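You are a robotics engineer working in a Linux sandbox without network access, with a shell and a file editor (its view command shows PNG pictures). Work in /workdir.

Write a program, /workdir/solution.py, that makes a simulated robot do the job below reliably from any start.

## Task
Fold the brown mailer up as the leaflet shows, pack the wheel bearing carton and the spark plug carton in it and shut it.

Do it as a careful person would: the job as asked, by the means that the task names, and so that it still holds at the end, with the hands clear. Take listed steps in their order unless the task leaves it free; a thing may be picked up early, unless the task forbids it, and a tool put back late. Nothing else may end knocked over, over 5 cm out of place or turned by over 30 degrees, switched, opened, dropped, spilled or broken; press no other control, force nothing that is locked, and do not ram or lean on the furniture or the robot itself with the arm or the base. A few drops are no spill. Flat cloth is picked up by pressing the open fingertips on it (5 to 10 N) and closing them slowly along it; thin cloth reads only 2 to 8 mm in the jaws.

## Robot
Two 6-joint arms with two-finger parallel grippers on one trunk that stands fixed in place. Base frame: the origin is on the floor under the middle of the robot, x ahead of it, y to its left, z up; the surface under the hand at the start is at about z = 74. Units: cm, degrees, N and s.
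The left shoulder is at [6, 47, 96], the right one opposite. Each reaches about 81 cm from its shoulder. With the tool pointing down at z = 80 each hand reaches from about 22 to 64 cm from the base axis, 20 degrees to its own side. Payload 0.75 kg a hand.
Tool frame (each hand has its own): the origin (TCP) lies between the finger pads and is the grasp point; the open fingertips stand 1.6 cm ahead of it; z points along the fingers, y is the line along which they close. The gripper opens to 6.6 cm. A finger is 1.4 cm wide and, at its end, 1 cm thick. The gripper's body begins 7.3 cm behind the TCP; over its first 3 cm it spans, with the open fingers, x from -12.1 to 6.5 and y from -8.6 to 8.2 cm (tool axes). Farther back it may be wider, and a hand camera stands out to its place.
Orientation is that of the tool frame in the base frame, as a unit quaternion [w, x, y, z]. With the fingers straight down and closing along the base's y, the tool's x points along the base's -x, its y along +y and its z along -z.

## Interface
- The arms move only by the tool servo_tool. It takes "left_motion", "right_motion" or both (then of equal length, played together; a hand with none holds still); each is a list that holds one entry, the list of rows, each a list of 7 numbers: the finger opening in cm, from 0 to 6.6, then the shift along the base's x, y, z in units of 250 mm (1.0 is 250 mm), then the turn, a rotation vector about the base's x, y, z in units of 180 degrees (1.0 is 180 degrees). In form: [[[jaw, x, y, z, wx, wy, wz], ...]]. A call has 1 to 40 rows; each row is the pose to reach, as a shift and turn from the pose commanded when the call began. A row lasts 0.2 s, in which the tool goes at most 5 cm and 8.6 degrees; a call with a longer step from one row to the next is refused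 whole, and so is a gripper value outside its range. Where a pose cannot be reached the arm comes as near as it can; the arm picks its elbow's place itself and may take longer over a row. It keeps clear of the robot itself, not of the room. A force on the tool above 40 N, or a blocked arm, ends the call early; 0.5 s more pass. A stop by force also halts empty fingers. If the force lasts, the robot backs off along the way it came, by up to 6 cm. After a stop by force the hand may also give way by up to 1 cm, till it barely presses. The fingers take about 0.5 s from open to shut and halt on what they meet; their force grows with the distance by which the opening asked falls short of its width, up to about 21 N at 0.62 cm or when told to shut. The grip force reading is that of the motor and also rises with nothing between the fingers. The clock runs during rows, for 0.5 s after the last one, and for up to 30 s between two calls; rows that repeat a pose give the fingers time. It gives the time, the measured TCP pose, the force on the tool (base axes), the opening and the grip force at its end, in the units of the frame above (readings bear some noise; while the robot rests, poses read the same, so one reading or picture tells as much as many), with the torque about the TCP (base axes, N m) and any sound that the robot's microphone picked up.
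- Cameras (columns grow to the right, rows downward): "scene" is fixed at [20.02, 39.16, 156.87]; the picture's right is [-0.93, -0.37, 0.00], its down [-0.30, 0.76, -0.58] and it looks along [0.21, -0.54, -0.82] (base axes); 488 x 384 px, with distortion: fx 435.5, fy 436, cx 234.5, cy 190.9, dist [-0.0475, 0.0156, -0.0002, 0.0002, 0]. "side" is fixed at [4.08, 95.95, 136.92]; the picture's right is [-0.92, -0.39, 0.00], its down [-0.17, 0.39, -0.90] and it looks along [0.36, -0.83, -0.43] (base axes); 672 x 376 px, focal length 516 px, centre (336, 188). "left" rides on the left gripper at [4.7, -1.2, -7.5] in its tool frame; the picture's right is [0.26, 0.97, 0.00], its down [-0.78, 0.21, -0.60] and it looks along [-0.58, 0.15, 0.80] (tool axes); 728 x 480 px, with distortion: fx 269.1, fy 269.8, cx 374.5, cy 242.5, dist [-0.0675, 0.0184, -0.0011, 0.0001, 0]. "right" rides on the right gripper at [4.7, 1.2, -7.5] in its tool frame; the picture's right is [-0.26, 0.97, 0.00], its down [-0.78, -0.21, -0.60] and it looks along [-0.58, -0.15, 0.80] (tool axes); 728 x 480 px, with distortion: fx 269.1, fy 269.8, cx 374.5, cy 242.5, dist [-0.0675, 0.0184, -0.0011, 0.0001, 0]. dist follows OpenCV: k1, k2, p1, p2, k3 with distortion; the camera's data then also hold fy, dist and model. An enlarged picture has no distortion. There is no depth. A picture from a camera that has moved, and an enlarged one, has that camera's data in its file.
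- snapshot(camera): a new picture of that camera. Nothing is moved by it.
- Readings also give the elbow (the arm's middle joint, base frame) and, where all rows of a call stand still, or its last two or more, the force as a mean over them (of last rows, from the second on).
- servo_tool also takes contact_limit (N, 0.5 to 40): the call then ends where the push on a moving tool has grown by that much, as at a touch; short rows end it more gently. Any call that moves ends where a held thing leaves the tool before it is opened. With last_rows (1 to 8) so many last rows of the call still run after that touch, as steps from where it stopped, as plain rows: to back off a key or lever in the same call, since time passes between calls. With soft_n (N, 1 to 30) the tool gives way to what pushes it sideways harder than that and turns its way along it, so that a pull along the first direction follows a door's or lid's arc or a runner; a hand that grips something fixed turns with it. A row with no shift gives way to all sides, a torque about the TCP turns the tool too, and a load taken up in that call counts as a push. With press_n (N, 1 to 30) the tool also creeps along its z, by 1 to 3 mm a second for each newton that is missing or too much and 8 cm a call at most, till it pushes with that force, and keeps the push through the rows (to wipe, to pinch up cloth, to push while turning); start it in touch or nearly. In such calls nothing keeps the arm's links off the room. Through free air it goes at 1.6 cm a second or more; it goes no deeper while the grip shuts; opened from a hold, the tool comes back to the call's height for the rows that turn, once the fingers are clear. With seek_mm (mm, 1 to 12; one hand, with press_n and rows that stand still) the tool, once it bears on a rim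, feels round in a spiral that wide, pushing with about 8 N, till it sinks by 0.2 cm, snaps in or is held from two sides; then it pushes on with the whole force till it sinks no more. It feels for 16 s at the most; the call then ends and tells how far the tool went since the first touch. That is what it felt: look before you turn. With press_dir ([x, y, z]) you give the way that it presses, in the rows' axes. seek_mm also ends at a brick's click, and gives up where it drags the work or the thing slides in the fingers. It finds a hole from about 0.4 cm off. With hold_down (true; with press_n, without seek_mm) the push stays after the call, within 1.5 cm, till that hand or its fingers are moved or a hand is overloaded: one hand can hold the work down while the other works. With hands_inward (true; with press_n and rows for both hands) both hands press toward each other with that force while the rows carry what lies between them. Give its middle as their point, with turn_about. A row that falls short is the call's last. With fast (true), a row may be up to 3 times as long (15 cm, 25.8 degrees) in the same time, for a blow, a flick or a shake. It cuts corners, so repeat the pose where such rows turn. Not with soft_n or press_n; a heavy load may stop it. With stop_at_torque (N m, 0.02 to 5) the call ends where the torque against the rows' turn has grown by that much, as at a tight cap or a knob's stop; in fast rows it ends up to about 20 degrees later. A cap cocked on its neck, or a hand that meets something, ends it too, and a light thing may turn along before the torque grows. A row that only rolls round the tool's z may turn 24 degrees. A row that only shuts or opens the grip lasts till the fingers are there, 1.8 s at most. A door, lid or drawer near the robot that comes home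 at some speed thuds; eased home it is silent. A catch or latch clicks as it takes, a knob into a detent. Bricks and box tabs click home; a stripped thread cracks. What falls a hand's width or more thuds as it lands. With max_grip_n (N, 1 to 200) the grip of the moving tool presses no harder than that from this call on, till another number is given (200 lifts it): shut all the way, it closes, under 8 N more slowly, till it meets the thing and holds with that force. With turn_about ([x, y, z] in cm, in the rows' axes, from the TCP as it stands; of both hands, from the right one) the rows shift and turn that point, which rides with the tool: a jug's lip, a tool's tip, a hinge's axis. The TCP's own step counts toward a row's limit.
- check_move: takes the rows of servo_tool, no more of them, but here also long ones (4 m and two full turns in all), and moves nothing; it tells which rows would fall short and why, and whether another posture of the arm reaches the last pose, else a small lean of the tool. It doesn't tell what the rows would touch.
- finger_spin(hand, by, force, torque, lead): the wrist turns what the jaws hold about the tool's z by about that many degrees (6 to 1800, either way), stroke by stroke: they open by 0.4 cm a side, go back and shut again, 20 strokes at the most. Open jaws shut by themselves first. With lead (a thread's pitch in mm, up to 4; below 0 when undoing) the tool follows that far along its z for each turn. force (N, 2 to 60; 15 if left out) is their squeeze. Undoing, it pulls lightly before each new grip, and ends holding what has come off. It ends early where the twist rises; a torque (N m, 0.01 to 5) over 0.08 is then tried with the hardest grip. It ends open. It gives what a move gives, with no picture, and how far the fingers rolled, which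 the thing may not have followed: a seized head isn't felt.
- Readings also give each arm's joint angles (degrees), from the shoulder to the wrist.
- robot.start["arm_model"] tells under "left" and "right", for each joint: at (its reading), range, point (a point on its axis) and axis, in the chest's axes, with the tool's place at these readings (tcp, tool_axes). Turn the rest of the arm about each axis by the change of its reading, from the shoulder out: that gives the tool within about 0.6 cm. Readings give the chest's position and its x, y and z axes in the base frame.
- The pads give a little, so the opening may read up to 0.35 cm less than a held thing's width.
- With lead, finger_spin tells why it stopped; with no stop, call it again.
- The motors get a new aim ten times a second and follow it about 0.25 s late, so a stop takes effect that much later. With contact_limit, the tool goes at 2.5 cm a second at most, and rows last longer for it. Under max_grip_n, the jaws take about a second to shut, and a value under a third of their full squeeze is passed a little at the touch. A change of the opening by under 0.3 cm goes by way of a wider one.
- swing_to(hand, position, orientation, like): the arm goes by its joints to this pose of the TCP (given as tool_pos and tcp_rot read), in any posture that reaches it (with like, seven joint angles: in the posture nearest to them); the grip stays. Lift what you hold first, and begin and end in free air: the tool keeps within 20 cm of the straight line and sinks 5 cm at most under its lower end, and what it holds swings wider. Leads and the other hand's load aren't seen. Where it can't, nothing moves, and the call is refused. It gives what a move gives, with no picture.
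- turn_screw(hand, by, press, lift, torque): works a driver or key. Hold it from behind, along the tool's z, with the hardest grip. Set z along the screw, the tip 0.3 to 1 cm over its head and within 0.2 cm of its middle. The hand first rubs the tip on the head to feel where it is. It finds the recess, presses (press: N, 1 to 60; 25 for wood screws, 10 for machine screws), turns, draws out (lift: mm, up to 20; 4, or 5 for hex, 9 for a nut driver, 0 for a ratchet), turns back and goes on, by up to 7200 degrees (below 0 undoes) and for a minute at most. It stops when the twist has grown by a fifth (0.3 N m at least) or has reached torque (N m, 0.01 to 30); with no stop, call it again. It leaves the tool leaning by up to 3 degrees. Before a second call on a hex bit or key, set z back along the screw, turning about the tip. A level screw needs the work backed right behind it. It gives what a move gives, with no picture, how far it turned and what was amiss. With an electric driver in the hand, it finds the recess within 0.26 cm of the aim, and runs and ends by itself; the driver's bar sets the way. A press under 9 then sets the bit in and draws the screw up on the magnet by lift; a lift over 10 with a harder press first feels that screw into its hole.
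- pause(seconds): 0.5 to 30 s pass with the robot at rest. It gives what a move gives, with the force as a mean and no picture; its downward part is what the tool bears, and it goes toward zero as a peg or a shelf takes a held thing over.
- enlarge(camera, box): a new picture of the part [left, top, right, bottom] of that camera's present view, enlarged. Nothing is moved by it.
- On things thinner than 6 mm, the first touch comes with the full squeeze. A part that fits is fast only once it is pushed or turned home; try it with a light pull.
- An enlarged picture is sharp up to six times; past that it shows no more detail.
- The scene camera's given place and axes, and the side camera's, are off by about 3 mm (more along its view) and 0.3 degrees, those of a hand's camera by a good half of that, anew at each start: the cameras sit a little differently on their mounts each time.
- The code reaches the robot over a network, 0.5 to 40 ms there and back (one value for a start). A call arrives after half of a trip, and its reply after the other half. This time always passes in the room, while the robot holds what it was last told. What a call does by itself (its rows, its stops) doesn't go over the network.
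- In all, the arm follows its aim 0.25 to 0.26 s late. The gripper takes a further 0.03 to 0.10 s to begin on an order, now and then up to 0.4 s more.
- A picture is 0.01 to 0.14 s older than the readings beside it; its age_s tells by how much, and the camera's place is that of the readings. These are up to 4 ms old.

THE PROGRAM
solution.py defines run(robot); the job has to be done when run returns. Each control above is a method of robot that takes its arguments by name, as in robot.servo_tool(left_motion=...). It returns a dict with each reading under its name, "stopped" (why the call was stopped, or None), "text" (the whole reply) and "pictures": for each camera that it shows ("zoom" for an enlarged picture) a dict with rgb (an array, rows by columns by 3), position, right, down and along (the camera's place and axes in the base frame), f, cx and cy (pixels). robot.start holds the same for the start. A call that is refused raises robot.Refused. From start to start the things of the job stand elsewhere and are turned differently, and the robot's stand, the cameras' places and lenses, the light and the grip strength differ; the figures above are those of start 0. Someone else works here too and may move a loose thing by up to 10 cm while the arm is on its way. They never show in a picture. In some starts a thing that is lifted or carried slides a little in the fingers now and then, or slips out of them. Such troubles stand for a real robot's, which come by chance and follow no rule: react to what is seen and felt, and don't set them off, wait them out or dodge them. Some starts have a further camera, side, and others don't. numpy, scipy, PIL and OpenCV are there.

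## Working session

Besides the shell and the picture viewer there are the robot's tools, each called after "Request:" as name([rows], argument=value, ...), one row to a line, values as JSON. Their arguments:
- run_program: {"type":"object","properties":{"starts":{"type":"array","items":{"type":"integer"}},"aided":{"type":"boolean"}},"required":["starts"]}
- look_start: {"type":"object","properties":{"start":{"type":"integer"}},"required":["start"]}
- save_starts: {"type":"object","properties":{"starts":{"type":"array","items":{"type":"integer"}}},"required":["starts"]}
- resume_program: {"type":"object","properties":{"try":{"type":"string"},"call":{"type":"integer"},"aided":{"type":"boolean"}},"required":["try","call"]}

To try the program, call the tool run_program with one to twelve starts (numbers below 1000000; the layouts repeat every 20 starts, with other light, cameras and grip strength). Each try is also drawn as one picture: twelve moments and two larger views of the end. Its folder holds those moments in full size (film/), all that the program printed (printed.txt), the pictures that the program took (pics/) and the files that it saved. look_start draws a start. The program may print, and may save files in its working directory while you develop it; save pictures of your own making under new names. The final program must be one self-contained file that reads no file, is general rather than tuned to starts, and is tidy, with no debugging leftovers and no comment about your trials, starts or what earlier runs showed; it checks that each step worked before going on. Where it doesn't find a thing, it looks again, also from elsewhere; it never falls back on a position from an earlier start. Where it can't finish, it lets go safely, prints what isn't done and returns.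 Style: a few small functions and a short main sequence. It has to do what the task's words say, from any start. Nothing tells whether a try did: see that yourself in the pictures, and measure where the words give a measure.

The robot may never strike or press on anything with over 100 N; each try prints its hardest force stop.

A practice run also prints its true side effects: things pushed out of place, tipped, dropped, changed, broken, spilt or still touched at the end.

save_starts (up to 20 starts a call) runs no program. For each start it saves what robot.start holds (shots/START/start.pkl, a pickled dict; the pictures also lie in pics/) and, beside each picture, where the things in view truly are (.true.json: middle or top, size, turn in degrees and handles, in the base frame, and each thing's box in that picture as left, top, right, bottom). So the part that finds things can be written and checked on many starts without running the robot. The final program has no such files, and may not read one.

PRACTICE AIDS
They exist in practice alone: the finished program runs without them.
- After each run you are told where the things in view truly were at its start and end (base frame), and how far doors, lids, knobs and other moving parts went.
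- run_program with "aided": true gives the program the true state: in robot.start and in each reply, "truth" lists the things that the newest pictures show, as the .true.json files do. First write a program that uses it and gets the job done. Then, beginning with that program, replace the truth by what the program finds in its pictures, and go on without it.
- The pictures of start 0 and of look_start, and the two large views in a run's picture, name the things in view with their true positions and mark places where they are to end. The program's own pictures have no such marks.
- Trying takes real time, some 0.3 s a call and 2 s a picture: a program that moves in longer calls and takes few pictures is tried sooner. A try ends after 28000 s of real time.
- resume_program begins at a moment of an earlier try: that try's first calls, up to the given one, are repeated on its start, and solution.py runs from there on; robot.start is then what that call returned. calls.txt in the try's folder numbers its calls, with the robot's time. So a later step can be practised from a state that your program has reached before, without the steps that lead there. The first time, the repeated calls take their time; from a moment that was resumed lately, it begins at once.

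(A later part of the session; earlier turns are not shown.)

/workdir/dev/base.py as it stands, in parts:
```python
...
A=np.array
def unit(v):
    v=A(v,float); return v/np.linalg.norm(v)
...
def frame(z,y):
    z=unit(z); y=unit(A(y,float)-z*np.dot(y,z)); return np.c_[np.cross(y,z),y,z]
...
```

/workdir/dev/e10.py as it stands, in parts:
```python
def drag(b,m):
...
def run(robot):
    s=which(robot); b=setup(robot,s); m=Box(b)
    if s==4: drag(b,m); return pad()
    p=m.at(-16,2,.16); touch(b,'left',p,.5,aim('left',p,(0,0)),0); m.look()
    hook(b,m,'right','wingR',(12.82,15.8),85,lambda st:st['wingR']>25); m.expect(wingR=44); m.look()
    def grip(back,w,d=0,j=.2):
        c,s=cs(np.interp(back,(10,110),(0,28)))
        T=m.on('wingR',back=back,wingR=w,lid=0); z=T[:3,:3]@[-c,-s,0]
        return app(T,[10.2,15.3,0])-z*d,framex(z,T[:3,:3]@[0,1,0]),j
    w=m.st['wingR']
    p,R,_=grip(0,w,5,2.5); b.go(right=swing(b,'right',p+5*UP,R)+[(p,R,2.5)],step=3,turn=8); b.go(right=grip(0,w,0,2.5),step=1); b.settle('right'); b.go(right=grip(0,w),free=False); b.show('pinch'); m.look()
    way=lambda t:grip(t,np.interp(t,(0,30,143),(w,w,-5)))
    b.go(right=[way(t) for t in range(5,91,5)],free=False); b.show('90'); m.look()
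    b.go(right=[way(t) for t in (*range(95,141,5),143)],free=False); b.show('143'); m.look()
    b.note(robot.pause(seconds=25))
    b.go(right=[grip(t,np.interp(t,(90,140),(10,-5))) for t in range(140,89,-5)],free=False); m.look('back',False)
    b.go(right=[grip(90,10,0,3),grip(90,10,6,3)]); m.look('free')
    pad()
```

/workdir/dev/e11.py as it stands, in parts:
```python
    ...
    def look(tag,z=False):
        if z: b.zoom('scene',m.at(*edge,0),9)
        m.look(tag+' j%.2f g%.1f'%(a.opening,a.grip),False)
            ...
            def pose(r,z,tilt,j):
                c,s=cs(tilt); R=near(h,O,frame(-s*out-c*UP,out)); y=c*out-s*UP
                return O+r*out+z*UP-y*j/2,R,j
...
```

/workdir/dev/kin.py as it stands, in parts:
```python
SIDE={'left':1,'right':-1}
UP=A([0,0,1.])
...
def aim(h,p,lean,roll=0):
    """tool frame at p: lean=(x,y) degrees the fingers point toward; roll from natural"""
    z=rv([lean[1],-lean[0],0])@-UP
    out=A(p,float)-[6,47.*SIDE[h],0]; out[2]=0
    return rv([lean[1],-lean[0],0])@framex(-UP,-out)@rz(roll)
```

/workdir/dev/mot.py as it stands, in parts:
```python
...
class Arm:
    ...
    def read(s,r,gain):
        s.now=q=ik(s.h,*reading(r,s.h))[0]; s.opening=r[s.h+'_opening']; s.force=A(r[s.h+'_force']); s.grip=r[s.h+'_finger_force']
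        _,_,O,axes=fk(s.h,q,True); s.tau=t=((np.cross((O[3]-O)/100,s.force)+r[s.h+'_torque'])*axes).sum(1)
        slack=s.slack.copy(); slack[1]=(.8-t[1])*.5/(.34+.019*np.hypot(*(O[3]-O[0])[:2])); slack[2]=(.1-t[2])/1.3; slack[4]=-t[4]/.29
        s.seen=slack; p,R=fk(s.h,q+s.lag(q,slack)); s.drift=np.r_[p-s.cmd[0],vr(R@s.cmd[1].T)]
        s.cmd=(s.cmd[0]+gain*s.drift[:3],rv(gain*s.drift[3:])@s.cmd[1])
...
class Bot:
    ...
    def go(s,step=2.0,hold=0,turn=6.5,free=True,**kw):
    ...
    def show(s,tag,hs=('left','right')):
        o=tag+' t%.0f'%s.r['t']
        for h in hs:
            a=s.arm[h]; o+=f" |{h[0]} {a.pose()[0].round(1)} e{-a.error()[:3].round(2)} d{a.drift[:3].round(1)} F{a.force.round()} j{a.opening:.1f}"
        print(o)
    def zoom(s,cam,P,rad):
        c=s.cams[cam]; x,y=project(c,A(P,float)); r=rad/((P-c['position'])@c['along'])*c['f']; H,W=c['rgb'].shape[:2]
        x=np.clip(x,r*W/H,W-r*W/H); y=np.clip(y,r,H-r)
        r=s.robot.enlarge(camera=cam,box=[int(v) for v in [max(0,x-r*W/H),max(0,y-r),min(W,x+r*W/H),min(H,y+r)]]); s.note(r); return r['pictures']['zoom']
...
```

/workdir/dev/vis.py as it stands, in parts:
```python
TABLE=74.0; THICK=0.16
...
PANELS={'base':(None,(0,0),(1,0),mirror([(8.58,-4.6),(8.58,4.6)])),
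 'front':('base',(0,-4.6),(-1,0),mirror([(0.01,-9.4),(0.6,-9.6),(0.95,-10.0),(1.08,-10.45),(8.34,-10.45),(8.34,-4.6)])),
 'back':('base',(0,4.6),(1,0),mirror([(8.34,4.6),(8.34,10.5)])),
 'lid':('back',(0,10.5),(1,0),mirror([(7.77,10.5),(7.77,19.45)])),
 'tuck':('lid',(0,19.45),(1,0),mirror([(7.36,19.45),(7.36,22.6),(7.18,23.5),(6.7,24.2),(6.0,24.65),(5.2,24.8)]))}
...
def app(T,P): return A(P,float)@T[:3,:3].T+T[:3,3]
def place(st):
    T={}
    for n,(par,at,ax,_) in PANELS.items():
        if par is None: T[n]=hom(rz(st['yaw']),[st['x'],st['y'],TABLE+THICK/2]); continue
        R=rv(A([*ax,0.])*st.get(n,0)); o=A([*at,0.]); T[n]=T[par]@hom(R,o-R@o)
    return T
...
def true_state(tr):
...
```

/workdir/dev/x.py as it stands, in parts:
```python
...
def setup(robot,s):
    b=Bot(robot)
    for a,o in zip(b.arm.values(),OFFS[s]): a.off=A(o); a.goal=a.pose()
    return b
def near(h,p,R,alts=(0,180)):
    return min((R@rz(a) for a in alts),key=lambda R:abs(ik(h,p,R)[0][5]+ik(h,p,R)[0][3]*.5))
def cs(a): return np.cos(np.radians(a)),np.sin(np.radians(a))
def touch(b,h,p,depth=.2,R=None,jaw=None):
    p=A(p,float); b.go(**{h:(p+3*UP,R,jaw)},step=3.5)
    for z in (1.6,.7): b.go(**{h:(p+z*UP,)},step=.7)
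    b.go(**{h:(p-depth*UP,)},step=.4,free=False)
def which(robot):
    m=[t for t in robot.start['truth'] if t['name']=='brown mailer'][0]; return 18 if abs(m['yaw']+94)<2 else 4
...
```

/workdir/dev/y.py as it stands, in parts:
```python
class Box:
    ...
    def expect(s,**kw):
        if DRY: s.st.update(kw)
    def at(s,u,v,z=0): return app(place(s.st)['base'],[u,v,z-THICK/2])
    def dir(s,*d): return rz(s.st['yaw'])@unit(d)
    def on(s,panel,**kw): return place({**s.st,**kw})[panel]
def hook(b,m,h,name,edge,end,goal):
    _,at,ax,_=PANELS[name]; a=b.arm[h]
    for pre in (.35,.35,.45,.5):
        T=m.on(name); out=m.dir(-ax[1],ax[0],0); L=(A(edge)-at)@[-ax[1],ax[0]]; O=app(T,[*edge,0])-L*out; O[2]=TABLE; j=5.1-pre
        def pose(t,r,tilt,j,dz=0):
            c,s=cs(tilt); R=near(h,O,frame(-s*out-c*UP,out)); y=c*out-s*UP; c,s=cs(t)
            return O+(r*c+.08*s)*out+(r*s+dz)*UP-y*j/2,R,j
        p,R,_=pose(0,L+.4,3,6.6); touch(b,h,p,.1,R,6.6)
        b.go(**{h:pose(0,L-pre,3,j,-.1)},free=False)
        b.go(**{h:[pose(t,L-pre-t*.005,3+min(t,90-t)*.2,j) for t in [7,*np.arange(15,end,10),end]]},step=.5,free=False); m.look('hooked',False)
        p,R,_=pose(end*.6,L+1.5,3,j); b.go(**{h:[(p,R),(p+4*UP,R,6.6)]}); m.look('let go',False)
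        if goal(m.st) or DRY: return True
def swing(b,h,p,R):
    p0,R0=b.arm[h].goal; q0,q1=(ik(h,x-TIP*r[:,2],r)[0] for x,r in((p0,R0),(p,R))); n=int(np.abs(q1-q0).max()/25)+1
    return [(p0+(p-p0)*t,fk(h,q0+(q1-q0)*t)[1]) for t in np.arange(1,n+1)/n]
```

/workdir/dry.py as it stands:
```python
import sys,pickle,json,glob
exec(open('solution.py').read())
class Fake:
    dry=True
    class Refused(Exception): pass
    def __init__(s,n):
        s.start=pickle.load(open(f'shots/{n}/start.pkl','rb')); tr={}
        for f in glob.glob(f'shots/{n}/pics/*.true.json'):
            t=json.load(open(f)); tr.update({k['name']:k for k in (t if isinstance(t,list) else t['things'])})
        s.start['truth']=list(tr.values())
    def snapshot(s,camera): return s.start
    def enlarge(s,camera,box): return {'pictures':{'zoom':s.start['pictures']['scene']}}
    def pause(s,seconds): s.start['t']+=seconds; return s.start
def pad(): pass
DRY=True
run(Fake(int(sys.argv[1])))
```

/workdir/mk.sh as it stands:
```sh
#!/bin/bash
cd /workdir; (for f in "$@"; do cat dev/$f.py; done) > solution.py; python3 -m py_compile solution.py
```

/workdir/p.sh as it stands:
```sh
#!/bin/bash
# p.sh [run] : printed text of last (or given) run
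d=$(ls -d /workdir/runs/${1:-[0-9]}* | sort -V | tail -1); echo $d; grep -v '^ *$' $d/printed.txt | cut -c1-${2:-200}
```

```bash
cd /workdir && cat > dev/e13.py <<'E'
def run(robot):
    s=which(robot); b=setup(robot,s); m=Box(b); h='right'; a=b.arm[h]
    def trial(name,edge,o,push,tag,flat=True,tilt=2.5):
        m.look('',False) if False else None
        out=m.dir(*o,0); E=m.at(*edge,0); c,sn=cs(tilt); R=near(h,E,frame(-sn*out-c*UP,out)); y=c*out-sn*UP
        p=E-y*3.3; touch(b,h,p+.35*out,.2,R,6.6)
        zs=(-.2,-.15,-.05,.05,.15,.27,.42,.6,.8,1.05,1.3)
        b.go(right=[(p-out*r+z*UP,) for r,z in zip(push,zs)],step=.9,free=False); m.look(tag+' g%.1f'%a.grip,False)
        b.go(right=[(p+1.3*UP+.6*out,),(p+3*UP+.6*out,)])
        if flat: touch(b,h,m.at(*(A(edge)-o),.16),.15,None,0); b.go(right=(a.goal[0]+2*UP,))
        s0=m.st; m.st=true_state(b.truth)
    free=np.arange(11)*.2; soft=[0,.1,.17,.22,.26,.3,.33,.38,.43,.5,.58]; mid=[0,.15,.28,.38,.45,.5,.55,.6,.65,.72,.8]
    b.go(left=(p:=A([30,30,100.]),aim('left',p,(0,0))))
    w=('wingR',(12.82,15.8),(1,0)); b.zoom('scene',m.at(12,15),9)
    trial(*w,free,'free'); trial(*w,free,'free')
    if s==4:
        t=('tuck',(0,24.8),(0,1)); b.zoom('scene',m.at(0,22),9); trial(*t,free,'free'); return pad()
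    p=m.at(-6,14,.16); touch(b,'left',p,.5,aim('left',p,(8,-10)),0); b.zoom('scene',m.at(12,15),9); m.look('held',False)
    for tag,push,flat in (('soft',soft,1),('soft',soft,0),('soft2',soft,1),('mid',mid,1),('mid',mid,0),('mid2',mid,1)): trial(*w,push,tag,flat)
    b.go(left=(b.arm['left'].goal[0]+3*UP,))
    i=('innerR',(20.62,2.0),(1,0)); b.zoom('scene',m.at(20,0),9); trial(*i,free,'free'); trial(*i,free,'free')
    pad()
E
./mk.sh base kin vis col mot x y e13 && python3 dry.py 18 | grep '!!' | head -3;  python3 dry.py 4 | grep '!!' | head -3
```

```text
   !! {'hands': 0.8}
   !! {'hands': 0.8}
   !! {'hands': 0.8}
   !! {'rplat': 0.7}
   !! {'rplat': 0.2}
   !! {'rplat': 0.2}
```

Request:
run_program(starts=[18,4], aided=true)

```text
start 18: the program ran to its end; ended at 150 s after 109 calls; force stops 0; side effects: none; picture: runs/024_start18/film.png
truly, at the start (base frame, cm): brown mailer middle [33.3, -0.6, 74.1], turned -94.0 degrees; wheel bearing carton middle [47.2, -22.3, 74.8], turned 144.0 degrees; brown mailer inside top [33.7, -0.6, 74.2], turned -94.0 degrees; spark plug carton middle [37.2, -27.0, 75.0], turned 60.0 degrees; brown mailer back wall middle [40.8, -1.1, 74.1], turned to -0.0 degrees (shut 90.0, open 0.0); brown mailer left outer wall middle [34.0, 10.9, 74.1], turned to -0.0 degrees (shut 90.0, open 0.0); brown mailer left back ear middle [41.3, 9.2, 74.1], turned to 0.0 degrees (shut 90.0, open 0.0); brown mailer right inner wall middle [32.1, -18.4, 74.1], turned to -0.0 degrees (shut 90.0, open 0.0); brown mailer front wall middle [25.8, -0.1, 74.1], turned to 0.0 degrees (shut 90.0, open 0.0); brown mailer left wall top middle [34.2, 14.1, 74.1], turned to -0.0 degrees (shut 90.0, open 0.0); brown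 mailer left front ear middle [26.6, 10.2, 74.1], turned to -0.0 degrees (shut 90.0, open 0.0); brown mailer right wall top middle [32.3, -15.3, 74.1], turned to -0.0 degrees (shut 90.0, open 0.0); brown mailer right lid wing middle [47.6, -11.5, 74.1], turned to 0.0 degrees (shut 90.0, open 0.0); brown mailer left inner wall middle [34.4, 17.2, 74.1], turned to -0.0 degrees (shut 90.0, open 0.0); brown mailer lid middle [48.2, -1.6, 74.1], turned to -0.0 degrees (shut 90.0, open 0.0); brown mailer right back ear middle [39.9, -11.4, 74.1], turned to 0.0 degrees (shut 90.0, open 0.0)
truly, at the end (base frame, cm): brown mailer middle [33.6, 1.1, 74.1], turned -94.0 degrees; wheel bearing carton middle [47.2, -22.3, 74.8], turned 144.0 degrees; brown mailer inside top [34.0, 1.1, 74.2], turned -94.0 degrees; spark plug carton middle [37.2, -27.0, 75.0], turned 60.0 degrees; brown mailer right inner wall middle [32.5, -16.7, 74.1], turned to 0.0 degrees (shut 90.0, open 0.0); brown mailer right wall top middle [32.6, -13.6, 74.1], turned to -0.0 degrees (shut 90.0, open 0.0); brown mailer left lid wing middle [49.2, 10.1, 74.1], turned to 0.2 degrees (shut 90.0, open 0.0); brown mailer lid middle [48.5, 0.2, 74.1], turned to 0.0 degrees (shut 90.0, open 0.0); brown mailer right outer wall middle [32.8, -10.4, 74.1], turned to -0.0 degrees (shut 90.0, open 0.0); brown mailer left back ear middle [41.5, 11.0, 74.1], turned to 0.2 degrees (shut 90.0, open 0.0); brown mailer back wall middle [41.1, 0.6, 74.1], turned to -0.0 degrees (shut 90.0, open 0.0); brown mailer tuck flap middle [55.6, -0.3, 74.1], turned to 0.1 degrees (shut 90.0, open 0.0); brown mailer right back ear middle [40.3, -9.6, 74.1], turned to 0.0 degrees (shut 90.0, open 0.0); brown mailer right front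 ear middle [25.6, -8.7, 74.1], turned to 0.0 degrees (shut 90.0, open 0.0); brown mailer left outer wall middle [34.3, 12.6, 74.1], turned to 0.0 degrees (shut 90.0, open 0.0); brown mailer right lid wing middle [47.9, -9.7, 74.1], turned to 0.0 degrees (shut 90.0, open 0.0)
truly, parts that move: brown mailer back wall turns from 90 (shut) to 0 (open) degrees: -0 at the start, -0.1 to -0 on the way, -0 at the end; brown mailer left outer wall turns from 90 (shut) to 0 (open) degrees: -0 at the start, -0 to -0 on the way, 0 at the end; brown mailer left back ear turns from 90 (shut) to 0 (open) degrees: 0 at the start, 0 to 0.2 on the way, 0.2 at the end; brown mailer right inner wall turns from 90 (shut) to 0 (open) degrees: -0 at the start, -0 to -0 on the way, 0 at the end; brown mailer front wall turns from 90 (shut) to 0 (open) degrees: 0 at the start, 0 to 0 on the way, -0 at the end; brown mailer left wall top turns from 90 (shut) to 0 (open) degrees: -0 at the start, -0 to -0 on the way, -0 at the end; brown mailer left front ear turns from 90 (shut) to 0 (open) degrees: -0 at the start, -0 to -0 on the way, -0 at the end; brown mailer right wall top turns from 90 (shut) to 0 (open) degrees: -0 at the start, -0 to -0 on the way, -0 at the end
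 t129    {'x': 33.5, 'y': 0.5, 'yaw': -92.6}
free g0.0 t143    {'x': 33.5, 'y': 1.1, 'yaw': -93.5}

start 4: the program ran to its end; ended at 52 s after 36 calls; force stops 0; side effects: none; picture: runs/024_start4/film.png
truly, at the start (base frame, cm): brown mailer middle [40.0, 5.6, 74.1], turned 175.0 degrees; wheel bearing carton middle [29.5, -22.6, 74.8], turned -13.0 degrees; brown mailer inside top [39.9, 5.2, 74.2], turned 175.0 degrees; spark plug carton middle [45.3, -25.4, 75.0], turned -125.0 degrees; brown mailer right front ear middle [30.4, 13.9, 74.1], turned to -0.0 degrees (shut 90.0, open 0.0); brown mailer right outer wall middle [28.5, 6.7, 74.1], turned to -0.0 degrees (shut 90.0, open 0.0); brown mailer front wall middle [40.7, 13.1, 74.1], turned to 0.0 degrees (shut 90.0, open 0.0); brown mailer right wall top middle [25.3, 7.0, 74.1], turned to -0.0 degrees (shut 90.0, open 0.0); brown mailer right inner wall middle [22.2, 7.3, 74.1], turned to -0.0 degrees (shut 90.0, open 0.0); brown mailer right back ear middle [29.0, -0.8, 74.1], turned to 0.0 degrees (shut 90.0, open 0.0); brown mailer back wall middle [39.3, -1.9, 74.1], turned to -0.0 degrees (shut 90.0, open 0.0); brown mailer left front ear middle [50.9, 12.0, 74.1], turned to -0.0 degrees (shut 90.0, open 0.0); brown mailer left outer wall middle [51.5, 4.6, 74.1], turned to -0.0 degrees (shut 90.0, open 0.0); brown mailer tuck flap middle [37.9, -16.4, 74.1], turned to -0.0 degrees (shut 90.0, open 0.0); brown mailer right lid wing middle [28.7, -8.4, 74.1], turned to 0.0 degrees (shut 90.0, open 0.0); brown mailer left back ear middle [49.6, -2.7, 74.1], turned to 0.0 degrees (shut 90.0, open 0.0)
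truly, at the end (base frame, cm): brown mailer middle [40.5, 6.3, 74.1], turned 177.0 degrees; wheel bearing carton middle [29.5, -22.6, 74.8], turned -13.0 degrees; brown mailer inside top [40.5, 5.9, 74.2], turned 177.0 degrees; spark plug carton middle [45.3, -25.4, 75.0], turned -125.0 degrees; brown mailer tuck flap middle [39.3, -15.8, 74.1], turned to -0.0 degrees (shut 90.0, open 0.0); brown mailer lid middle [39.7, -8.7, 74.1], turned to -0.0 degrees (shut 90.0, open 0.0); brown mailer left lid wing middle [49.6, -9.2, 74.1], turned to 0.0 degrees (shut 90.0, open 0.0); brown mailer right lid wing middle [29.8, -8.2, 74.1], turned to -0.0 degrees (shut 90.0, open 0.0); brown mailer back wall middle [40.1, -1.2, 74.1], turned to 0.0 degrees (shut 90.0, open 0.0); brown mailer left back ear middle [50.4, -1.6, 74.1], turned to 0.0 degrees (shut 90.0, open 0.0); brown mailer right back ear middle [29.8, -0.5, 74.1], turned to 0.0 degrees (shut 90.0, open 0.0); brown mailer left outer wall middle [52.1, 5.7, 74.1], turned to 0.0 degrees (shut 90.0, open 0.0); brown mailer right outer wall middle [29.0, 6.9, 74.1], turned to -0.0 degrees (shut 90.0, open 0.0); brown mailer left wall top middle [55.2, 5.5, 74.1], turned to -0.0 degrees (shut 90.0, open 0.0); brown mailer right wall top middle [25.8, 7.1, 74.1], turned to -0.0 degrees (shut 90.0, open 0.0); brown mailer left inner wall middle [58.3, 5.4, 74.1], turned to -0.0 degrees (shut 90.0, open 0.0)
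truly, parts that move: brown mailer right front ear turns from 90 (shut) to 0 (open) degrees: -0 at the start, -0 to -0 on the way, 0 at the end; brown mailer right outer wall turns from 90 (shut) to 0 (open) degrees: -0 at the start, -0 to -0 on the way, -0 at the end; brown mailer front wall turns from 90 (shut) to 0 (open) degrees: 0 at the start, 0 to 0 on the way, 0 at the end; brown mailer right wall top turns from 90 (shut) to 0 (open) degrees: -0 at the start, -0 to -0 on the way, -0 at the end; brown mailer right inner wall turns from 90 (shut) to 0 (open) degrees: -0 at the start, -0 to -0 on the way, -0 at the end; brown mailer right back ear turns from 90 (shut) to 0 (open) degrees: 0 at the start, 0 to 0 on the way, 0 at the end; brown mailer back wall turns from 90 (shut) to 0 (open) degrees: -0 at the start, -0 to -0 on the way, 0 at the end; brown mailer left front ear turns from 90 (shut) to 0 (open) degrees: -0 at the start, -0 to -0 on the way, -0 at the end
.1 t28    {'x': 40.5, 'y': 5.7, 'yaw': 176.9}
free g0.1 t45    {'x': 40.5, 'y': 6.2, 'yaw': 177.0}
```

```bash
cd /workdir && ./p.sh '024_start18' 150; ./p.sh '024_start4' 150
```

```text
/workdir/runs/024_start18
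free g0.1 t13    {'x': 33.3, 'y': -0.4, 'yaw': -92.8}
free g0.0 t28    {'x': 33.2, 'y': -0.1, 'yaw': -91.7}
held t42    {'x': 33.4, 'y': -0.3, 'yaw': -91.8}
   !! {'hands': 0.6}
soft g0.1 t50    {'x': 33.4, 'y': -0.3, 'yaw': -91.8}
   !! {'hands': 0.6}
soft g0.0 t65    {'x': 33.5, 'y': -0.4, 'yaw': -92.0}
   !! {'hands': 0.6}
soft2 g0.0 t74    {'x': 33.5, 'y': -0.4, 'yaw': -91.9}
   !! {'hands': 0.5}
mid g0.0 t89    {'x': 33.5, 'y': -0.4, 'yaw': -91.9}
   !! {'hands': 0.5}
mid g0.1 t104    {'x': 33.5, 'y': -0.4, 'yaw': -92.0}
   !! {'hands': 0.5}
mid2 g0.0 t112    {'x': 33.5, 'y': -0.4, 'yaw': -92.1, 'wingR': 1.0}
free g0.1 t129    {'x': 33.5, 'y': 0.5, 'yaw': -92.6}
free g0.0 t143    {'x': 33.5, 'y': 1.1, 'yaw': -93.5}
/workdir/runs/024_start4
free g0.1 t13    {'x': 40.2, 'y': 5.6, 'yaw': 175.7}
   !! {'rplat': 0.7}
   !! {'rplat': 0.7}
   !! {'rplat': 0.6}
   !! {'rplat': 1.0}
free g0.1 t28    {'x': 40.5, 'y': 5.7, 'yaw': 176.9}
free g0.1 t45    {'x': 40.5, 'y': 6.2, 'yaw': 177.0}
```

```bash
cd /workdir && cat > dev/e14.py <<'E'
def run(robot):
    s=which(robot); b=setup(robot,s); m=Box(b); h='right'; a=b.arm[h]
    def trial(name,edge,o,jaws,lift,tilt=2.5,depth=.1):
        m.st=true_state(b.truth); print('==',name,tilt,depth)
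        out=m.dir(*o,0); E=m.at(*edge,0); c,sn=cs(tilt); R=near(h,E,frame(-sn*out-c*UP,out)); y=c*out-sn*UP
        def log(tag):
            st=true_state(b.truth); P,Q=a.pose(); yy=Q[:,1]*np.sign(Q[:,1]@out); F=P+a.opening/2*yy; e=app(place(st)[name],[*edge,0])
            print('%s j%.2f g%.1f finger in %.2f z %.2f tilt %.1f | edge in %.2f z %.2f'%(tag,a.opening,a.grip,(E-F)@out,F[2]-74,-np.degrees(yy[2]),(E-e)@out,e[2]-74.08),a.force.round())
        p=E-y*3.3+.35*out; touch(b,h,p,depth,R,6.6); log('down')
        for j in jaws: b.go(right=(None,None,j),free=False); log('jaw%.1f'%j)
        for z in lift: b.go(right=(p+z*UP-out*max(z,0)*.3,),free=False); log('z%.2f'%z)
        b.go(right=(None,None,6.6)); b.go(right=(p+3*UP,))
        touch(b,h,m.at(*(A(edge)-o),.16),.15,None,0); b.go(right=(a.goal[0]+2*UP,))
    L=(-.05,0,.05,.1,.15,.2,.3,.4,.6,.9)
    if s==18:
        p=m.at(-10,2,.16); touch(b,'left',p,.6,aim('left',p,(0,0)),0); b.zoom('scene',m.at(19,0),9)
        i=('innerR',(20.62,2.0),(1,0))
        trial(*i,(6.2,5.8,5.4,5.0,4.6,4.2,3.8),()); trial(*i,(5.9,5.3),L); trial(*i,(5.9,4.8),L)
    else:
        p=m.at(2,-7,.16); touch(b,'left',p,.6,aim('left',p,(0,0)),0); b.zoom('scene',m.at(-9,17),9)
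        w=('wingL',(-12.82,15.8),(-1,0)); w2=('wingL',(-10.3,18.05),unit((-1.8,5.05)))
        trial(*w2,(6.2,5.8,5.4,5.0,4.6,4.2,3.8),()); trial(*w2,(5.9,5.3),L)
    pad()
E
./mk.sh base kin vis col mot x y e14 && python3 dry.py 18 | grep '!!' | head -3;  python3 dry.py 4 | grep '!!' | head -3
```

```text
(no output)
```

Request:
run_program(starts=[18,4], aided=true)

```text
start 18: the program ran to its end; ended at 72 s after 69 calls; force stops 0; side effects: mailer left side is still touched; picture: runs/025_start18/film.png
truly, at the start (base frame, cm): brown mailer middle [33.3, -0.6, 74.1], turned -94.0 degrees; wheel bearing carton middle [47.2, -22.3, 74.8], turned 144.0 degrees; brown mailer inside top [33.7, -0.6, 74.2], turned -94.0 degrees; spark plug carton middle [37.2, -27.0, 75.0], turned 60.0 degrees; brown mailer back wall middle [40.8, -1.1, 74.1], turned to -0.0 degrees (shut 90.0, open 0.0); brown mailer left outer wall middle [34.0, 10.9, 74.1], turned to -0.0 degrees (shut 90.0, open 0.0); brown mailer left back ear middle [41.3, 9.2, 74.1], turned to 0.0 degrees (shut 90.0, open 0.0); brown mailer right inner wall middle [32.1, -18.4, 74.1], turned to -0.0 degrees (shut 90.0, open 0.0); brown mailer front wall middle [25.8, -0.1, 74.1], turned to 0.0 degrees (shut 90.0, open 0.0); brown mailer left wall top middle [34.2, 14.1, 74.1], turned to -0.0 degrees (shut 90.0, open 0.0); brown mailer left front ear middle [26.6, 10.2, 74.1], turned to -0.0 degrees (shut 90.0, open 0.0); brown mailer right wall top middle [32.3, -15.3, 74.1], turned to -0.0 degrees (shut 90.0, open 0.0); brown mailer right lid wing middle [47.6, -11.5, 74.1], turned to 0.0 degrees (shut 90.0, open 0.0); brown mailer left inner wall middle [34.4, 17.2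, 74.1], turned to -0.0 degrees (shut 90.0, open 0.0); brown mailer lid middle [48.2, -1.6, 74.1], turned to -0.0 degrees (shut 90.0, open 0.0); brown mailer right back ear middle [39.9, -11.4, 74.1], turned to 0.0 degrees (shut 90.0, open 0.0)
truly, at the end (base frame, cm): brown mailer middle [33.9, -0.8, 74.1], turned -93.0 degrees; wheel bearing carton middle [47.2, -22.3, 74.8], turned 144.0 degrees; brown mailer inside top [34.3, -0.8, 74.2], turned -93.0 degrees; spark plug carton middle [37.2, -27.0, 75.0], turned 60.0 degrees; brown mailer left outer wall middle [34.6, 10.8, 74.1], turned to 0.0 degrees (shut 90.0, open 0.0); brown mailer right inner wall middle [32.9, -18.6, 74.1], turned to 0.0 degrees (shut 90.0, open 0.0); brown mailer left wall top middle [34.8, 13.9, 74.1], turned to 0.5 degrees (shut 90.0, open 0.0); brown mailer left back ear middle [41.9, 9.1, 74.1], turned to 0.1 degrees (shut 90.0, open 0.0); brown mailer right wall top middle [33.1, -15.5, 74.1], turned to -0.0 degrees (shut 90.0, open 0.0); brown mailer left inner wall middle [35.0, 17.0, 74.1], turned to -0.0 degrees (shut 90.0, open 0.0); brown mailer right outer wall middle [33.3, -12.3, 74.1], turned to -0.0 degrees (shut 90.0, open 0.0); brown mailer left front ear middle [27.2, 10.0, 74.1], turned to 0.1 degrees (shut 90.0, open 0.0); brown mailer back wall middle [41.5, -1.2, 74.1], turned to 0.0 degrees (shut 90.0, open 0.0); brown mailer right back ear middle [40.7, -11.5, 74.1], turned to -0.0 degrees (shut 90.0, open 0.0); brown mailer left lid wing middle [49.5, 8.3, 74.1], turned to 0.1 degrees (shut 90.0, open 0.0); brown mailer right front ear middle [26.0, -10.7, 74.1], turned to -0.0 degrees (shut 90.0, open 0.0)
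truly, parts that move: brown mailer back wall turns from 90 (shut) to 0 (open) degrees: -0 at the start, -0 to -0 on the way, 0 at the end; brown mailer left outer wall turns from 90 (shut) to 0 (open) degrees: -0 at the start, -0 to 0.1 on the way, 0 at the end; brown mailer left back ear turns from 90 (shut) to 0 (open) degrees: 0 at the start, 0 to 0.2 on the way, 0.1 at the end; brown mailer right inner wall turns from 90 (shut) to 0 (open) degrees: -0 at the start, -0 to 4.7 on the way, 0 at the end; brown mailer front wall turns from 90 (shut) to 0 (open) degrees: 0 at the start, 0 to 0 on the way, 0 at the end; brown mailer left wall top turns from 90 (shut) to 0 (open) degrees: -0 at the start, -0 to 0.5 on the way, 0.5 at the end; brown mailer left front ear turns from 90 (shut) to 0 (open) degrees: -0 at the start, -0 to 0.1 on the way, 0.1 at the end; brown mailer right wall top turns from 90 (shut) to 0 (open) degrees: -0 at the start, -0 to 4.4 on the way, -0 at the end
 [ 4. -4. -8.]
z0.90 j4.87 g3.2 finger in 0.10 z 0.86 tilt 1.8 | edge in 0.19 z 0.93 [ 3. -5. -8.]

start 4: the program ran to its end; ended at 50 s after 46 calls; force stops 0; side effects: mailer front is still touched; picture: runs/025_start4/film.png
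truly, at the start (base frame, cm): brown mailer middle [40.0, 5.6, 74.1], turned 175.0 degrees; wheel bearing carton middle [29.5, -22.6, 74.8], turned -13.0 degrees; brown mailer inside top [39.9, 5.2, 74.2], turned 175.0 degrees; spark plug carton middle [45.3, -25.4, 75.0], turned -125.0 degrees; brown mailer right front ear middle [30.4, 13.9, 74.1], turned to -0.0 degrees (shut 90.0, open 0.0); brown mailer right outer wall middle [28.5, 6.7, 74.1], turned to -0.0 degrees (shut 90.0, open 0.0); brown mailer front wall middle [40.7, 13.1, 74.1], turned to 0.0 degrees (shut 90.0, open 0.0); brown mailer right wall top middle [25.3, 7.0, 74.1], turned to -0.0 degrees (shut 90.0, open 0.0); brown mailer right inner wall middle [22.2, 7.3, 74.1], turned to -0.0 degrees (shut 90.0, open 0.0); brown mailer right back ear middle [29.0, -0.8, 74.1], turned to 0.0 degrees (shut 90.0, open 0.0); brown mailer back wall middle [39.3, -1.9, 74.1], turned to -0.0 degrees (shut 90.0, open 0.0); brown mailer left front ear middle [50.9, 12.0, 74.1], turned to -0.0 degrees (shut 90.0, open 0.0); brown mailer left outer wall middle [51.5, 4.6, 74.1], turned to -0.0 degrees (shut 90.0, open 0.0); brown mailer tuck flap middle [37.9, -16.4, 74.1], turned to -0.0 degrees (shut 90.0, open 0.0); brown mailer right lid wing middle [28.7, -8.4, 74.1], turned to 0.0 degrees (shut 90.0, open 0.0); brown mailer left back ear middle [49.6, -2.7, 74.1], turned to 0.0 degrees (shut 90.0, open 0.0)
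truly, at the end (base frame, cm): brown mailer middle [40.2, 5.4, 74.1], turned 175.0 degrees; wheel bearing carton middle [29.5, -22.6, 74.8], turned -13.0 degrees; brown mailer inside top [40.2, 5.0, 74.2], turned 175.0 degrees; spark plug carton middle [45.3, -25.4, 75.0], turned -125.0 degrees; brown mailer front wall middle [40.9, 12.9, 74.1], turned to 0.0 degrees (shut 90.0, open 0.0); brown mailer left lid wing middle [48.8, -10.4, 74.1], turned to -0.0 degrees (shut 90.0, open 0.0); brown mailer right front ear middle [30.6, 13.7, 74.1], turned to 0.1 degrees (shut 90.0, open 0.0); brown mailer left back ear middle [49.9, -2.8, 74.1], turned to 0.1 degrees (shut 90.0, open 0.0); brown mailer lid middle [38.9, -9.5, 74.1], turned to -0.1 degrees (shut 90.0, open 0.0); brown mailer tuck flap middle [38.3, -16.6, 74.1], turned to 0.2 degrees (shut 90.0, open 0.0); brown mailer right outer wall middle [28.7, 6.4, 74.1], turned to 0.0 degrees (shut 90.0, open 0.0); brown mailer left front ear middle [51.2, 11.8, 74.1], turned to 0.4 degrees (shut 90.0, open 0.0); brown mailer back wall middle [39.6, -2.1, 74.1], turned to 0.0 degrees (shut 90.0, open 0.0); brown mailer right wall top middle [25.6, 6.7, 74.1], turned to -0.0 degrees (shut 90.0, open 0.0); brown mailer left outer wall middle [51.7, 4.4, 74.1], turned to 0.1 degrees (shut 90.0, open 0.0); brown mailer right back ear middle [29.3, -1.0, 74.1], turned to 0.0 degrees (shut 90.0, open 0.0)
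truly, parts that move: brown mailer right front ear turns from 90 (shut) to 0 (open) degrees: -0 at the start, -0 to 0.1 on the way, 0.1 at the end; brown mailer right outer wall turns from 90 (shut) to 0 (open) degrees: -0 at the start, -0 to 0.1 on the way, 0 at the end; brown mailer front wall turns from 90 (shut) to 0 (open) degrees: 0 at the start, 0 to 0.1 on the way, 0 at the end; brown mailer right wall top turns from 90 (shut) to 0 (open) degrees: -0 at the start, -0 to -0 on the way, -0 at the end; brown mailer right inner wall turns from 90 (shut) to 0 (open) degrees: -0 at the start, -0 to -0 on the way, -0 at the end; brown mailer right back ear turns from 90 (shut) to 0 (open) degrees: 0 at the start, 0 to 0 on the way, 0 at the end; brown mailer back wall turns from 90 (shut) to 0 (open) degrees: -0 at the start, -0.1 to 0.1 on the way, 0 at the end; brown mailer left front ear turns from 90 (shut) to 0 (open) degrees: -0 at the start, -0 to 0.4 on the way, 0.4 at the end
[ 1. -0. -7.]
z0.90 j5.25 g0.1 finger in 0.68 z 0.94 tilt 2.8 | edge in 0.03 z -0.01 [ 0. -0. -8.]
```

```bash
cd /workdir && ./p.sh '025_start18' 150; ./p.sh '025_start4' 150
```

```text
/workdir/runs/025_start18
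== innerR 2.5 0.1
down j6.59 g0.0 finger in -0.35 z 0.07 tilt 2.4 | edge in -0.13 z 0.00 [ -9. -11.  10.]
jaw6.2 j6.27 g1.8 finger in -0.13 z 0.09 tilt 2.7 | edge in -0.12 z 0.00 [-5. -6. 11.]
jaw5.8 j5.80 g1.1 finger in 0.10 z 0.10 tilt 2.8 | edge in -0.12 z 0.00 [-5. -7.  8.]
jaw5.4 j5.43 g1.2 finger in 0.28 z 0.09 tilt 2.8 | edge in -0.12 z 0.00 [-5. -7.  8.]
jaw5.0 j5.08 g1.0 finger in 0.42 z 0.10 tilt 2.7 | edge in -0.10 z -0.01 [-4. -8.  8.]
jaw4.6 j4.61 g1.3 finger in 0.60 z 0.10 tilt 2.6 | edge in -0.09 z -0.03 [-4. -7.  7.]
jaw4.2 j4.27 g0.8 finger in 0.77 z 0.11 tilt 2.5 | edge in -0.08 z -0.03 [-3. -8.  6.]
jaw3.8 j3.87 g0.6 finger in 1.01 z 0.12 tilt 2.6 | edge in -0.07 z -0.03 [-3. -7.  6.]
== innerR 2.5 0.1
down j6.62 g0.1 finger in -0.32 z -0.05 tilt 2.4 | edge in -0.02 z -0.01 [-8. -8.  4.]
jaw5.9 j5.95 g1.8 finger in -0.08 z -0.05 tilt 2.3 | edge in 0.01 z -0.03 [-10. -11.   5.]
jaw5.3 j5.38 g4.6 finger in 0.00 z -0.07 tilt 1.9 | edge in 0.08 z -0.05 [-4. -8.  9.]
z-0.05 j5.34 g3.0 finger in -0.00 z -0.08 tilt 1.9 | edge in 0.08 z -0.05 [ 2. -3. -6.]
z0.00 j5.32 g1.4 finger in -0.03 z 0.05 tilt 1.8 | edge in 0.08 z 0.07 [-1. -4. -8.]
z0.05 j5.31 g2.5 finger in 0.02 z 0.10 tilt 1.8 | edge in 0.08 z 0.14 [ 3. -1. -8.]
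z0.10 j5.32 g2.3 finger in 0.03 z 0.12 tilt 1.8 | edge in 0.08 z 0.16 [ 4. -1. -8.]
z0.15 j5.32 g3.1 finger in 0.02 z 0.17 tilt 1.8 | edge in 0.08 z 0.22 [ 2. -3. -8.]
z0.20 j5.34 g3.1 finger in 0.02 z 0.20 tilt 1.8 | edge in 0.09 z 0.30 [ 2. -3. -9.]
z0.30 j5.35 g2.9 finger in 0.02 z 0.36 tilt 1.9 | edge in 0.10 z 0.43 [ 4. -1. -8.]
z0.40 j5.34 g3.3 finger in 0.04 z 0.47 tilt 1.9 | edge in 0.11 z 0.57 [ 2. -3. -7.]
z0.60 j5.33 g2.3 finger in 0.07 z 0.65 tilt 1.9 | edge in 0.14 z 0.73 [ 2. -3. -8.]
z0.90 j5.26 g0.0 finger in 0.48 z 1.07 tilt 2.2 | edge in 0.10 z 0.15 [-2. -3. -7.]
== innerR 2.5 0.1
down j6.59 g0.1 finger in -0.24 z -0.07 tilt 2.6 | edge in -0.01 z 0.00 [-8. -7.  8.]
jaw5.9 j5.94 g1.9 finger in -0.06 z -0.06 tilt 2.4 | edge in 0.00 z 0.00 [-10. -11.   8.]
jaw4.8 j4.92 g5.3 finger in 0.01 z -0.08 tilt 1.8 | edge in 0.09 z 0.00 [ -9. -13.  12.]
z-0.05 j4.82 g2.1 finger in 0.02 z -0.08 tilt 1.7 | edge in 0.11 z 0.01 [ 4. -1. -4.]
z0.00 j4.82 g2.5 finger in 0.03 z 0.02 tilt 1.6 | edge in 0.11 z 0.05 [ 1. -4. -8.]
z0.05 j4.87 g2.9 finger in 0.03 z 0.03 tilt 1.7 | edge in 0.11 z 0.07 [ 3. -1. -8.]
z0.10 j4.89 g4.2 finger in 0.02 z 0.06 tilt 1.7 | edge in 0.11 z 0.09 [ 4. -2. -9.]
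z0.15 j4.89 g3.9 finger in 0.02 z 0.07 tilt 1.8 | edge in 0.11 z 0.11 [ 4. -2. -8.]
z0.20 j4.89 g4.1 finger in 0.02 z 0.11 tilt 1.8 | edge in 0.11 z 0.16 [ 5. -2. -8.]
z0.30 j4.89 g4.2 finger in 0.03 z 0.18 tilt 1.8 | edge in 0.12 z 0.27 [ 5. -3. -8.]
z0.40 j4.88 g2.9 finger in 0.04 z 0.28 tilt 1.7 | edge in 0.12 z 0.39 [ 5. -3. -8.]
z0.60 j4.87 g3.8 finger in 0.07 z 0.53 tilt 1.7 | edge in 0.14 z 0.60 [ 4. -4. -8.]
z0.90 j4.87 g3.2 finger in 0.10 z 0.86 tilt 1.8 | edge in 0.19 z 0.93 [ 3. -5. -8.]
/workdir/runs/025_start4
== wingL 2.5 0.1
down j6.61 g0.1 finger in -0.41 z 0.14 tilt 2.5 | edge in -0.09 z 0.00 [-14. -11.   4.]
jaw6.2 j6.20 g0.1 finger in -0.17 z 0.09 tilt 2.9 | edge in -0.10 z 0.00 [-8. -7.  4.]
jaw5.8 j5.83 g0.8 finger in -0.12 z 0.10 tilt 2.8 | edge in -0.09 z 0.00 [-9. -8.  4.]
jaw5.4 j5.45 g0.7 finger in -0.06 z 0.11 tilt 2.6 | edge in -0.04 z 0.00 [-11. -10.   4.]
jaw5.0 j5.06 g0.9 finger in 0.06 z 0.13 tilt 2.5 | edge in -0.03 z 0.00 [ -9. -10.   4.]
jaw4.6 j4.70 g0.8 finger in 0.22 z 0.13 tilt 2.6 | edge in -0.03 z -0.02 [4. 2. 5.]
jaw4.2 j4.19 g0.4 finger in 0.49 z 0.17 tilt 2.6 | edge in -0.02 z -0.04 [-14. -13.   3.]
jaw3.8 j3.79 g0.1 finger in 0.80 z 0.16 tilt 2.6 | edge in -0.04 z -0.02 [-6. -6.  4.]
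== wingL 2.5 0.1
down j6.60 g0.0 finger in -0.05 z -0.03 tilt 2.8 | edge in -0.00 z -0.01 [2. 1. 5.]
jaw5.9 j5.95 g2.0 finger in -0.03 z -0.05 tilt 2.4 | edge in -0.00 z -0.01 [-0. -4. 10.]
jaw5.3 j5.31 g2.7 finger in 0.03 z -0.06 tilt 2.2 | edge in 0.03 z -0.01 [ -7. -10.   8.]
z-0.05 j5.30 g2.3 finger in 0.01 z -0.06 tilt 2.2 | edge in 0.03 z -0.01 [5. 2. 1.]
z0.00 j5.30 g0.9 finger in -0.03 z -0.06 tilt 2.2 | edge in 0.03 z -0.01 [10.  6. -7.]
z0.05 j5.30 g0.9 finger in 0.02 z 0.03 tilt 2.4 | edge in 0.03 z 0.01 [ 4.  1. -8.]
z0.10 j5.25 g0.0 finger in 0.11 z 0.25 tilt 2.5 | edge in 0.03 z -0.01 [-2. -1. -6.]
z0.15 j5.25 g0.0 finger in 0.48 z 0.45 tilt 2.8 | edge in 0.03 z -0.01 [12. 11. -7.]
z0.20 j5.25 g0.0 finger in 0.53 z 0.57 tilt 2.8 | edge in 0.03 z -0.01 [-0.  0. -7.]
z0.30 j5.25 g0.0 finger in 0.56 z 0.64 tilt 2.9 | edge in 0.03 z -0.01 [ 0.  1. -7.]
z0.40 j5.25 g0.0 finger in 0.61 z 0.75 tilt 2.9 | edge in 0.03 z -0.01 [ 7.  6. -8.]
z0.60 j5.25 g0.0 finger in 0.64 z 0.81 tilt 2.8 | edge in 0.03 z -0.01 [ 1. -0. -7.]
z0.90 j5.25 g0.1 finger in 0.68 z 0.94 tilt 2.8 | edge in 0.03 z -0.01 [ 0. -0. -8.]
```

```bash
cd /workdir && python3 - <<'E'
s=open('/workdir/dev/y.py').read()
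i=s.index('def hook'); j=s.index('def swing')
s=s[:i]+'''def hook(b,m,h,name,edge,end,goal):
    _,at,ax,_=PANELS[name]; a=b.arm[h]
    for pre in (.8,.9,.7,1.1):
        b.zoom('scene',m.at(*edge),9); m.look('',False)
        T=m.on(name); out=m.dir(-ax[1],ax[0],0); L=(A(edge)-at)@[-ax[1],ax[0]]; O=app(T,[*edge,0])-L*out; O[2]=TABLE; j=5.0
        def pose(t,r,tilt,j,dz=0):
            c,s=cs(tilt); R=near(h,O,frame(-s*out-c*UP,out)); y=c*out-s*UP; c,s=cs(t)
            return O+(r*c+.08*s)*out+(r*s+dz)*UP-y*j/2,R,j
        p,R,_=pose(0,L+.9,3,6.6); touch(b,h,p,.15,R,6.6); b.show('down',[h])
        b.go(**{h:[pose(0,L-pre,3,j,-.15)]*2},step=.5,free=False); b.show('in g%.1f'%a.grip,[h])
        b.go(**{h:[pose(t,L-pre,3+min(t,90-t)*.25,j) for t in [2,5,9,*np.arange(15,end,10),end]]},step=.5,free=False); m.look('hooked',False)
        p,R,_=pose(end*.6,L+1.5,3,j); b.go(**{h:[(p,R),(p+4*UP,R,6.6)]}); m.look('let go',False)
        if goal(m.st) or DRY: return True
    raise Fail(name)
class Fail(Exception): pass
def low(R,jaw=0): return .6*abs(R[2,0])+(.9+jaw/2)*abs(R[2,1])
def outward(h,p,lean):
    d=unit([p[0]-6,p[1]-47*SIDE[h]]); return aim(h,p,d*lean)
def hold(b,m,h,u,v,R=None,depth=.7):
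    p=m.at(u,v,.16); R=outward(h,p,15) if R is None else R
    if b.arm[h].goal[0][2]<78: b.go(**{h:(b.arm[h].goal[0]+4*UP,)})
    touch(b,h,p+low(R)*UP,depth,R,0)
def run(robot):
    try: main(robot)
    except Fail as e: print('FAILED',e)
    pad()
'''+s[j:]
open('/workdir/dev/y.py','w').write(s)
s=open('/workdir/dev/e10.py').read()
s=s[s.index('def run'):].replace('def run','def main').replace("    if s==4: drag(b,m); return pad()\n","").replace("    pad()\n","")
s=s.replace("    p=m.at(-16,2,.16); touch(b,'left',p,.5,aim('left',p,(0,0)),0); m.look()\n","    hold(b,m,'left',-10,15.5)\n")
s=s.replace("m.expect(wingR=44); m.look()","m.expect(wingR=44); hold(b,m,'left',-15,2); b.zoom('scene',m.at(5,12),12); m.look('',False)")
open('/workdir/dev/e15.py','w').write(s)
E
./mk.sh base kin vis col mot x y e15 && python3 dry.py 18 | grep '!!'
```

```text
   !! {'lshirt': 0.7}
   !! {'rplat': 0.0, 'rJ5': 1.0}
   !! {'rplat': 0.3}
```

Request:
run_program(starts=[18], aided=true)

```text
start 18: the program ran to its end; ended at 86 s after 41 calls; force stops 0; side effects: mailer right dust is still touched; mailer right inner is still touched; mailer left inner is still touched; picture: runs/026_start18/film.png
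truly, at the start (base frame, cm): brown mailer middle [33.3, -0.6, 74.1], turned -94.0 degrees; wheel bearing carton middle [47.2, -22.3, 74.8], turned 144.0 degrees; brown mailer inside top [33.7, -0.6, 74.2], turned -94.0 degrees; spark plug carton middle [37.2, -27.0, 75.0], turned 60.0 degrees; brown mailer back wall middle [40.8, -1.1, 74.1], turned to -0.0 degrees (shut 90.0, open 0.0); brown mailer left outer wall middle [34.0, 10.9, 74.1], turned to -0.0 degrees (shut 90.0, open 0.0); brown mailer left back ear middle [41.3, 9.2, 74.1], turned to 0.0 degrees (shut 90.0, open 0.0); brown mailer right inner wall middle [32.1, -18.4, 74.1], turned to -0.0 degrees (shut 90.0, open 0.0); brown mailer front wall middle [25.8, -0.1, 74.1], turned to 0.0 degrees (shut 90.0, open 0.0); brown mailer left wall top middle [34.2, 14.1, 74.1], turned to -0.0 degrees (shut 90.0, open 0.0); brown mailer left front ear middle [26.6, 10.2, 74.1], turned to -0.0 degrees (shut 90.0, open 0.0); brown mailer right wall top middle [32.3, -15.3, 74.1], turned to -0.0 degrees (shut 90.0, open 0.0); brown mailer right lid wing middle [47.6, -11.5, 74.1], turned to 0.0 degrees (shut 90.0, open 0.0); brown mailer left inner wall middle [34.4, 17.2, 74.1], turned to -0.0 degrees (shut 90.0, open 0.0); brown mailer lid middle [48.2, -1.6, 74.1], turned to -0.0 degrees (shut 90.0, open 0.0); brown mailer right back ear middle [39.9, -11.4, 74.1], turned to 0.0 degrees (shut 90.0, open 0.0)
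truly, at the end (base frame, cm): brown mailer middle [27.4, 1.7, 75.5], turned -120.0 degrees; wheel bearing carton middle [47.6, -21.9, 74.8], turned 144.0 degrees; brown mailer inside top [27.7, 1.5, 75.6], turned -120.0 degrees; spark plug carton middle [37.2, -27.0, 75.0], turned 60.0 degrees; brown mailer right lid wing middle [32.0, -11.0, 84.5], turned to 30.3 degrees (shut 90.0, open 0.0); brown mailer left wall top middle [34.7, 14.4, 74.1], turned to 1.8 degrees (shut 90.0, open 0.0); brown mailer left inner wall middle [36.3, 17.0, 74.1], turned to 1.6 degrees (shut 90.0, open 0.0); brown mailer left outer wall middle [33.2, 11.6, 74.3], turned to 3.3 degrees (shut 90.0, open 0.0); brown mailer left back ear middle [38.6, 7.2, 75.8], turned to -0.1 degrees (shut 90.0, open 0.0); brown mailer right back ear middle [28.3, -10.5, 78.3], turned to 0.0 degrees (shut 90.0, open 0.0); brown mailer left front ear middle [26.2, 14.2, 74.3], turned to 1.4 degrees (shut 90.0, open 0.0); brown mailer left lid wing middle [42.5, 5.3, 81.7], turned to 0.0 degrees (shut 90.0, open 0.0); brown mailer lid middle [37.6, -3.2, 82.9], turned to 32.4 degrees (shut 90.0, open 0.0); brown mailer right outer wall middle [21.6, -8.3, 76.7], turned to -2.7 degrees (shut 90.0, open 0.0); brown mailer right wall top middle [20.0, -11.0, 76.9], turned to -1.0 degrees (shut 90.0, open 0.0); brown mailer tuck flap middle [40.4, -4.0, 89.4], turned to 0.1 degrees (shut 90.0, open 0.0)
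truly, parts that move: brown mailer back wall turns from 90 (shut) to 0 (open) degrees: -0 at the start, -0.1 to 0.7 on the way, 0.7 at the end; brown mailer left outer wall turns from 90 (shut) to 0 (open) degrees: -0 at the start, -0 to 6.3 on the way, 3.3 at the end; brown mailer left back ear turns from 90 (shut) to 0 (open) degrees: 0 at the start, -0.1 to 1.3 on the way, -0.1 at the end; brown mailer right inner wall turns from 90 (shut) to 0 (open) degrees: -0 at the start, -0 to -0 on the way, -0 at the end; brown mailer front wall turns from 90 (shut) to 0 (open) degrees: 0 at the start, 0 to 0 on the way, 0 at the end; brown mailer left wall top turns from 90 (shut) to 0 (open) degrees: -0 at the start, -0.6 to 2.3 on the way, 1.8 at the end; brown mailer left front ear turns from 90 (shut) to 0 (open) degrees: -0 at the start, -0 to 3.7 on the way, 1.4 at the end; brown mailer right wall top turns from 90 (shut) to 0 (open) degrees: -0 at the start, -1 to -0 on the way, -1 at the end
topL': 1.8, 'fearL': 1.4, 'topR': -1.0, 'wingR': 30.3, 'innerL': 1.6, 'lid': 32.4, 'outerR': -2.7}
```

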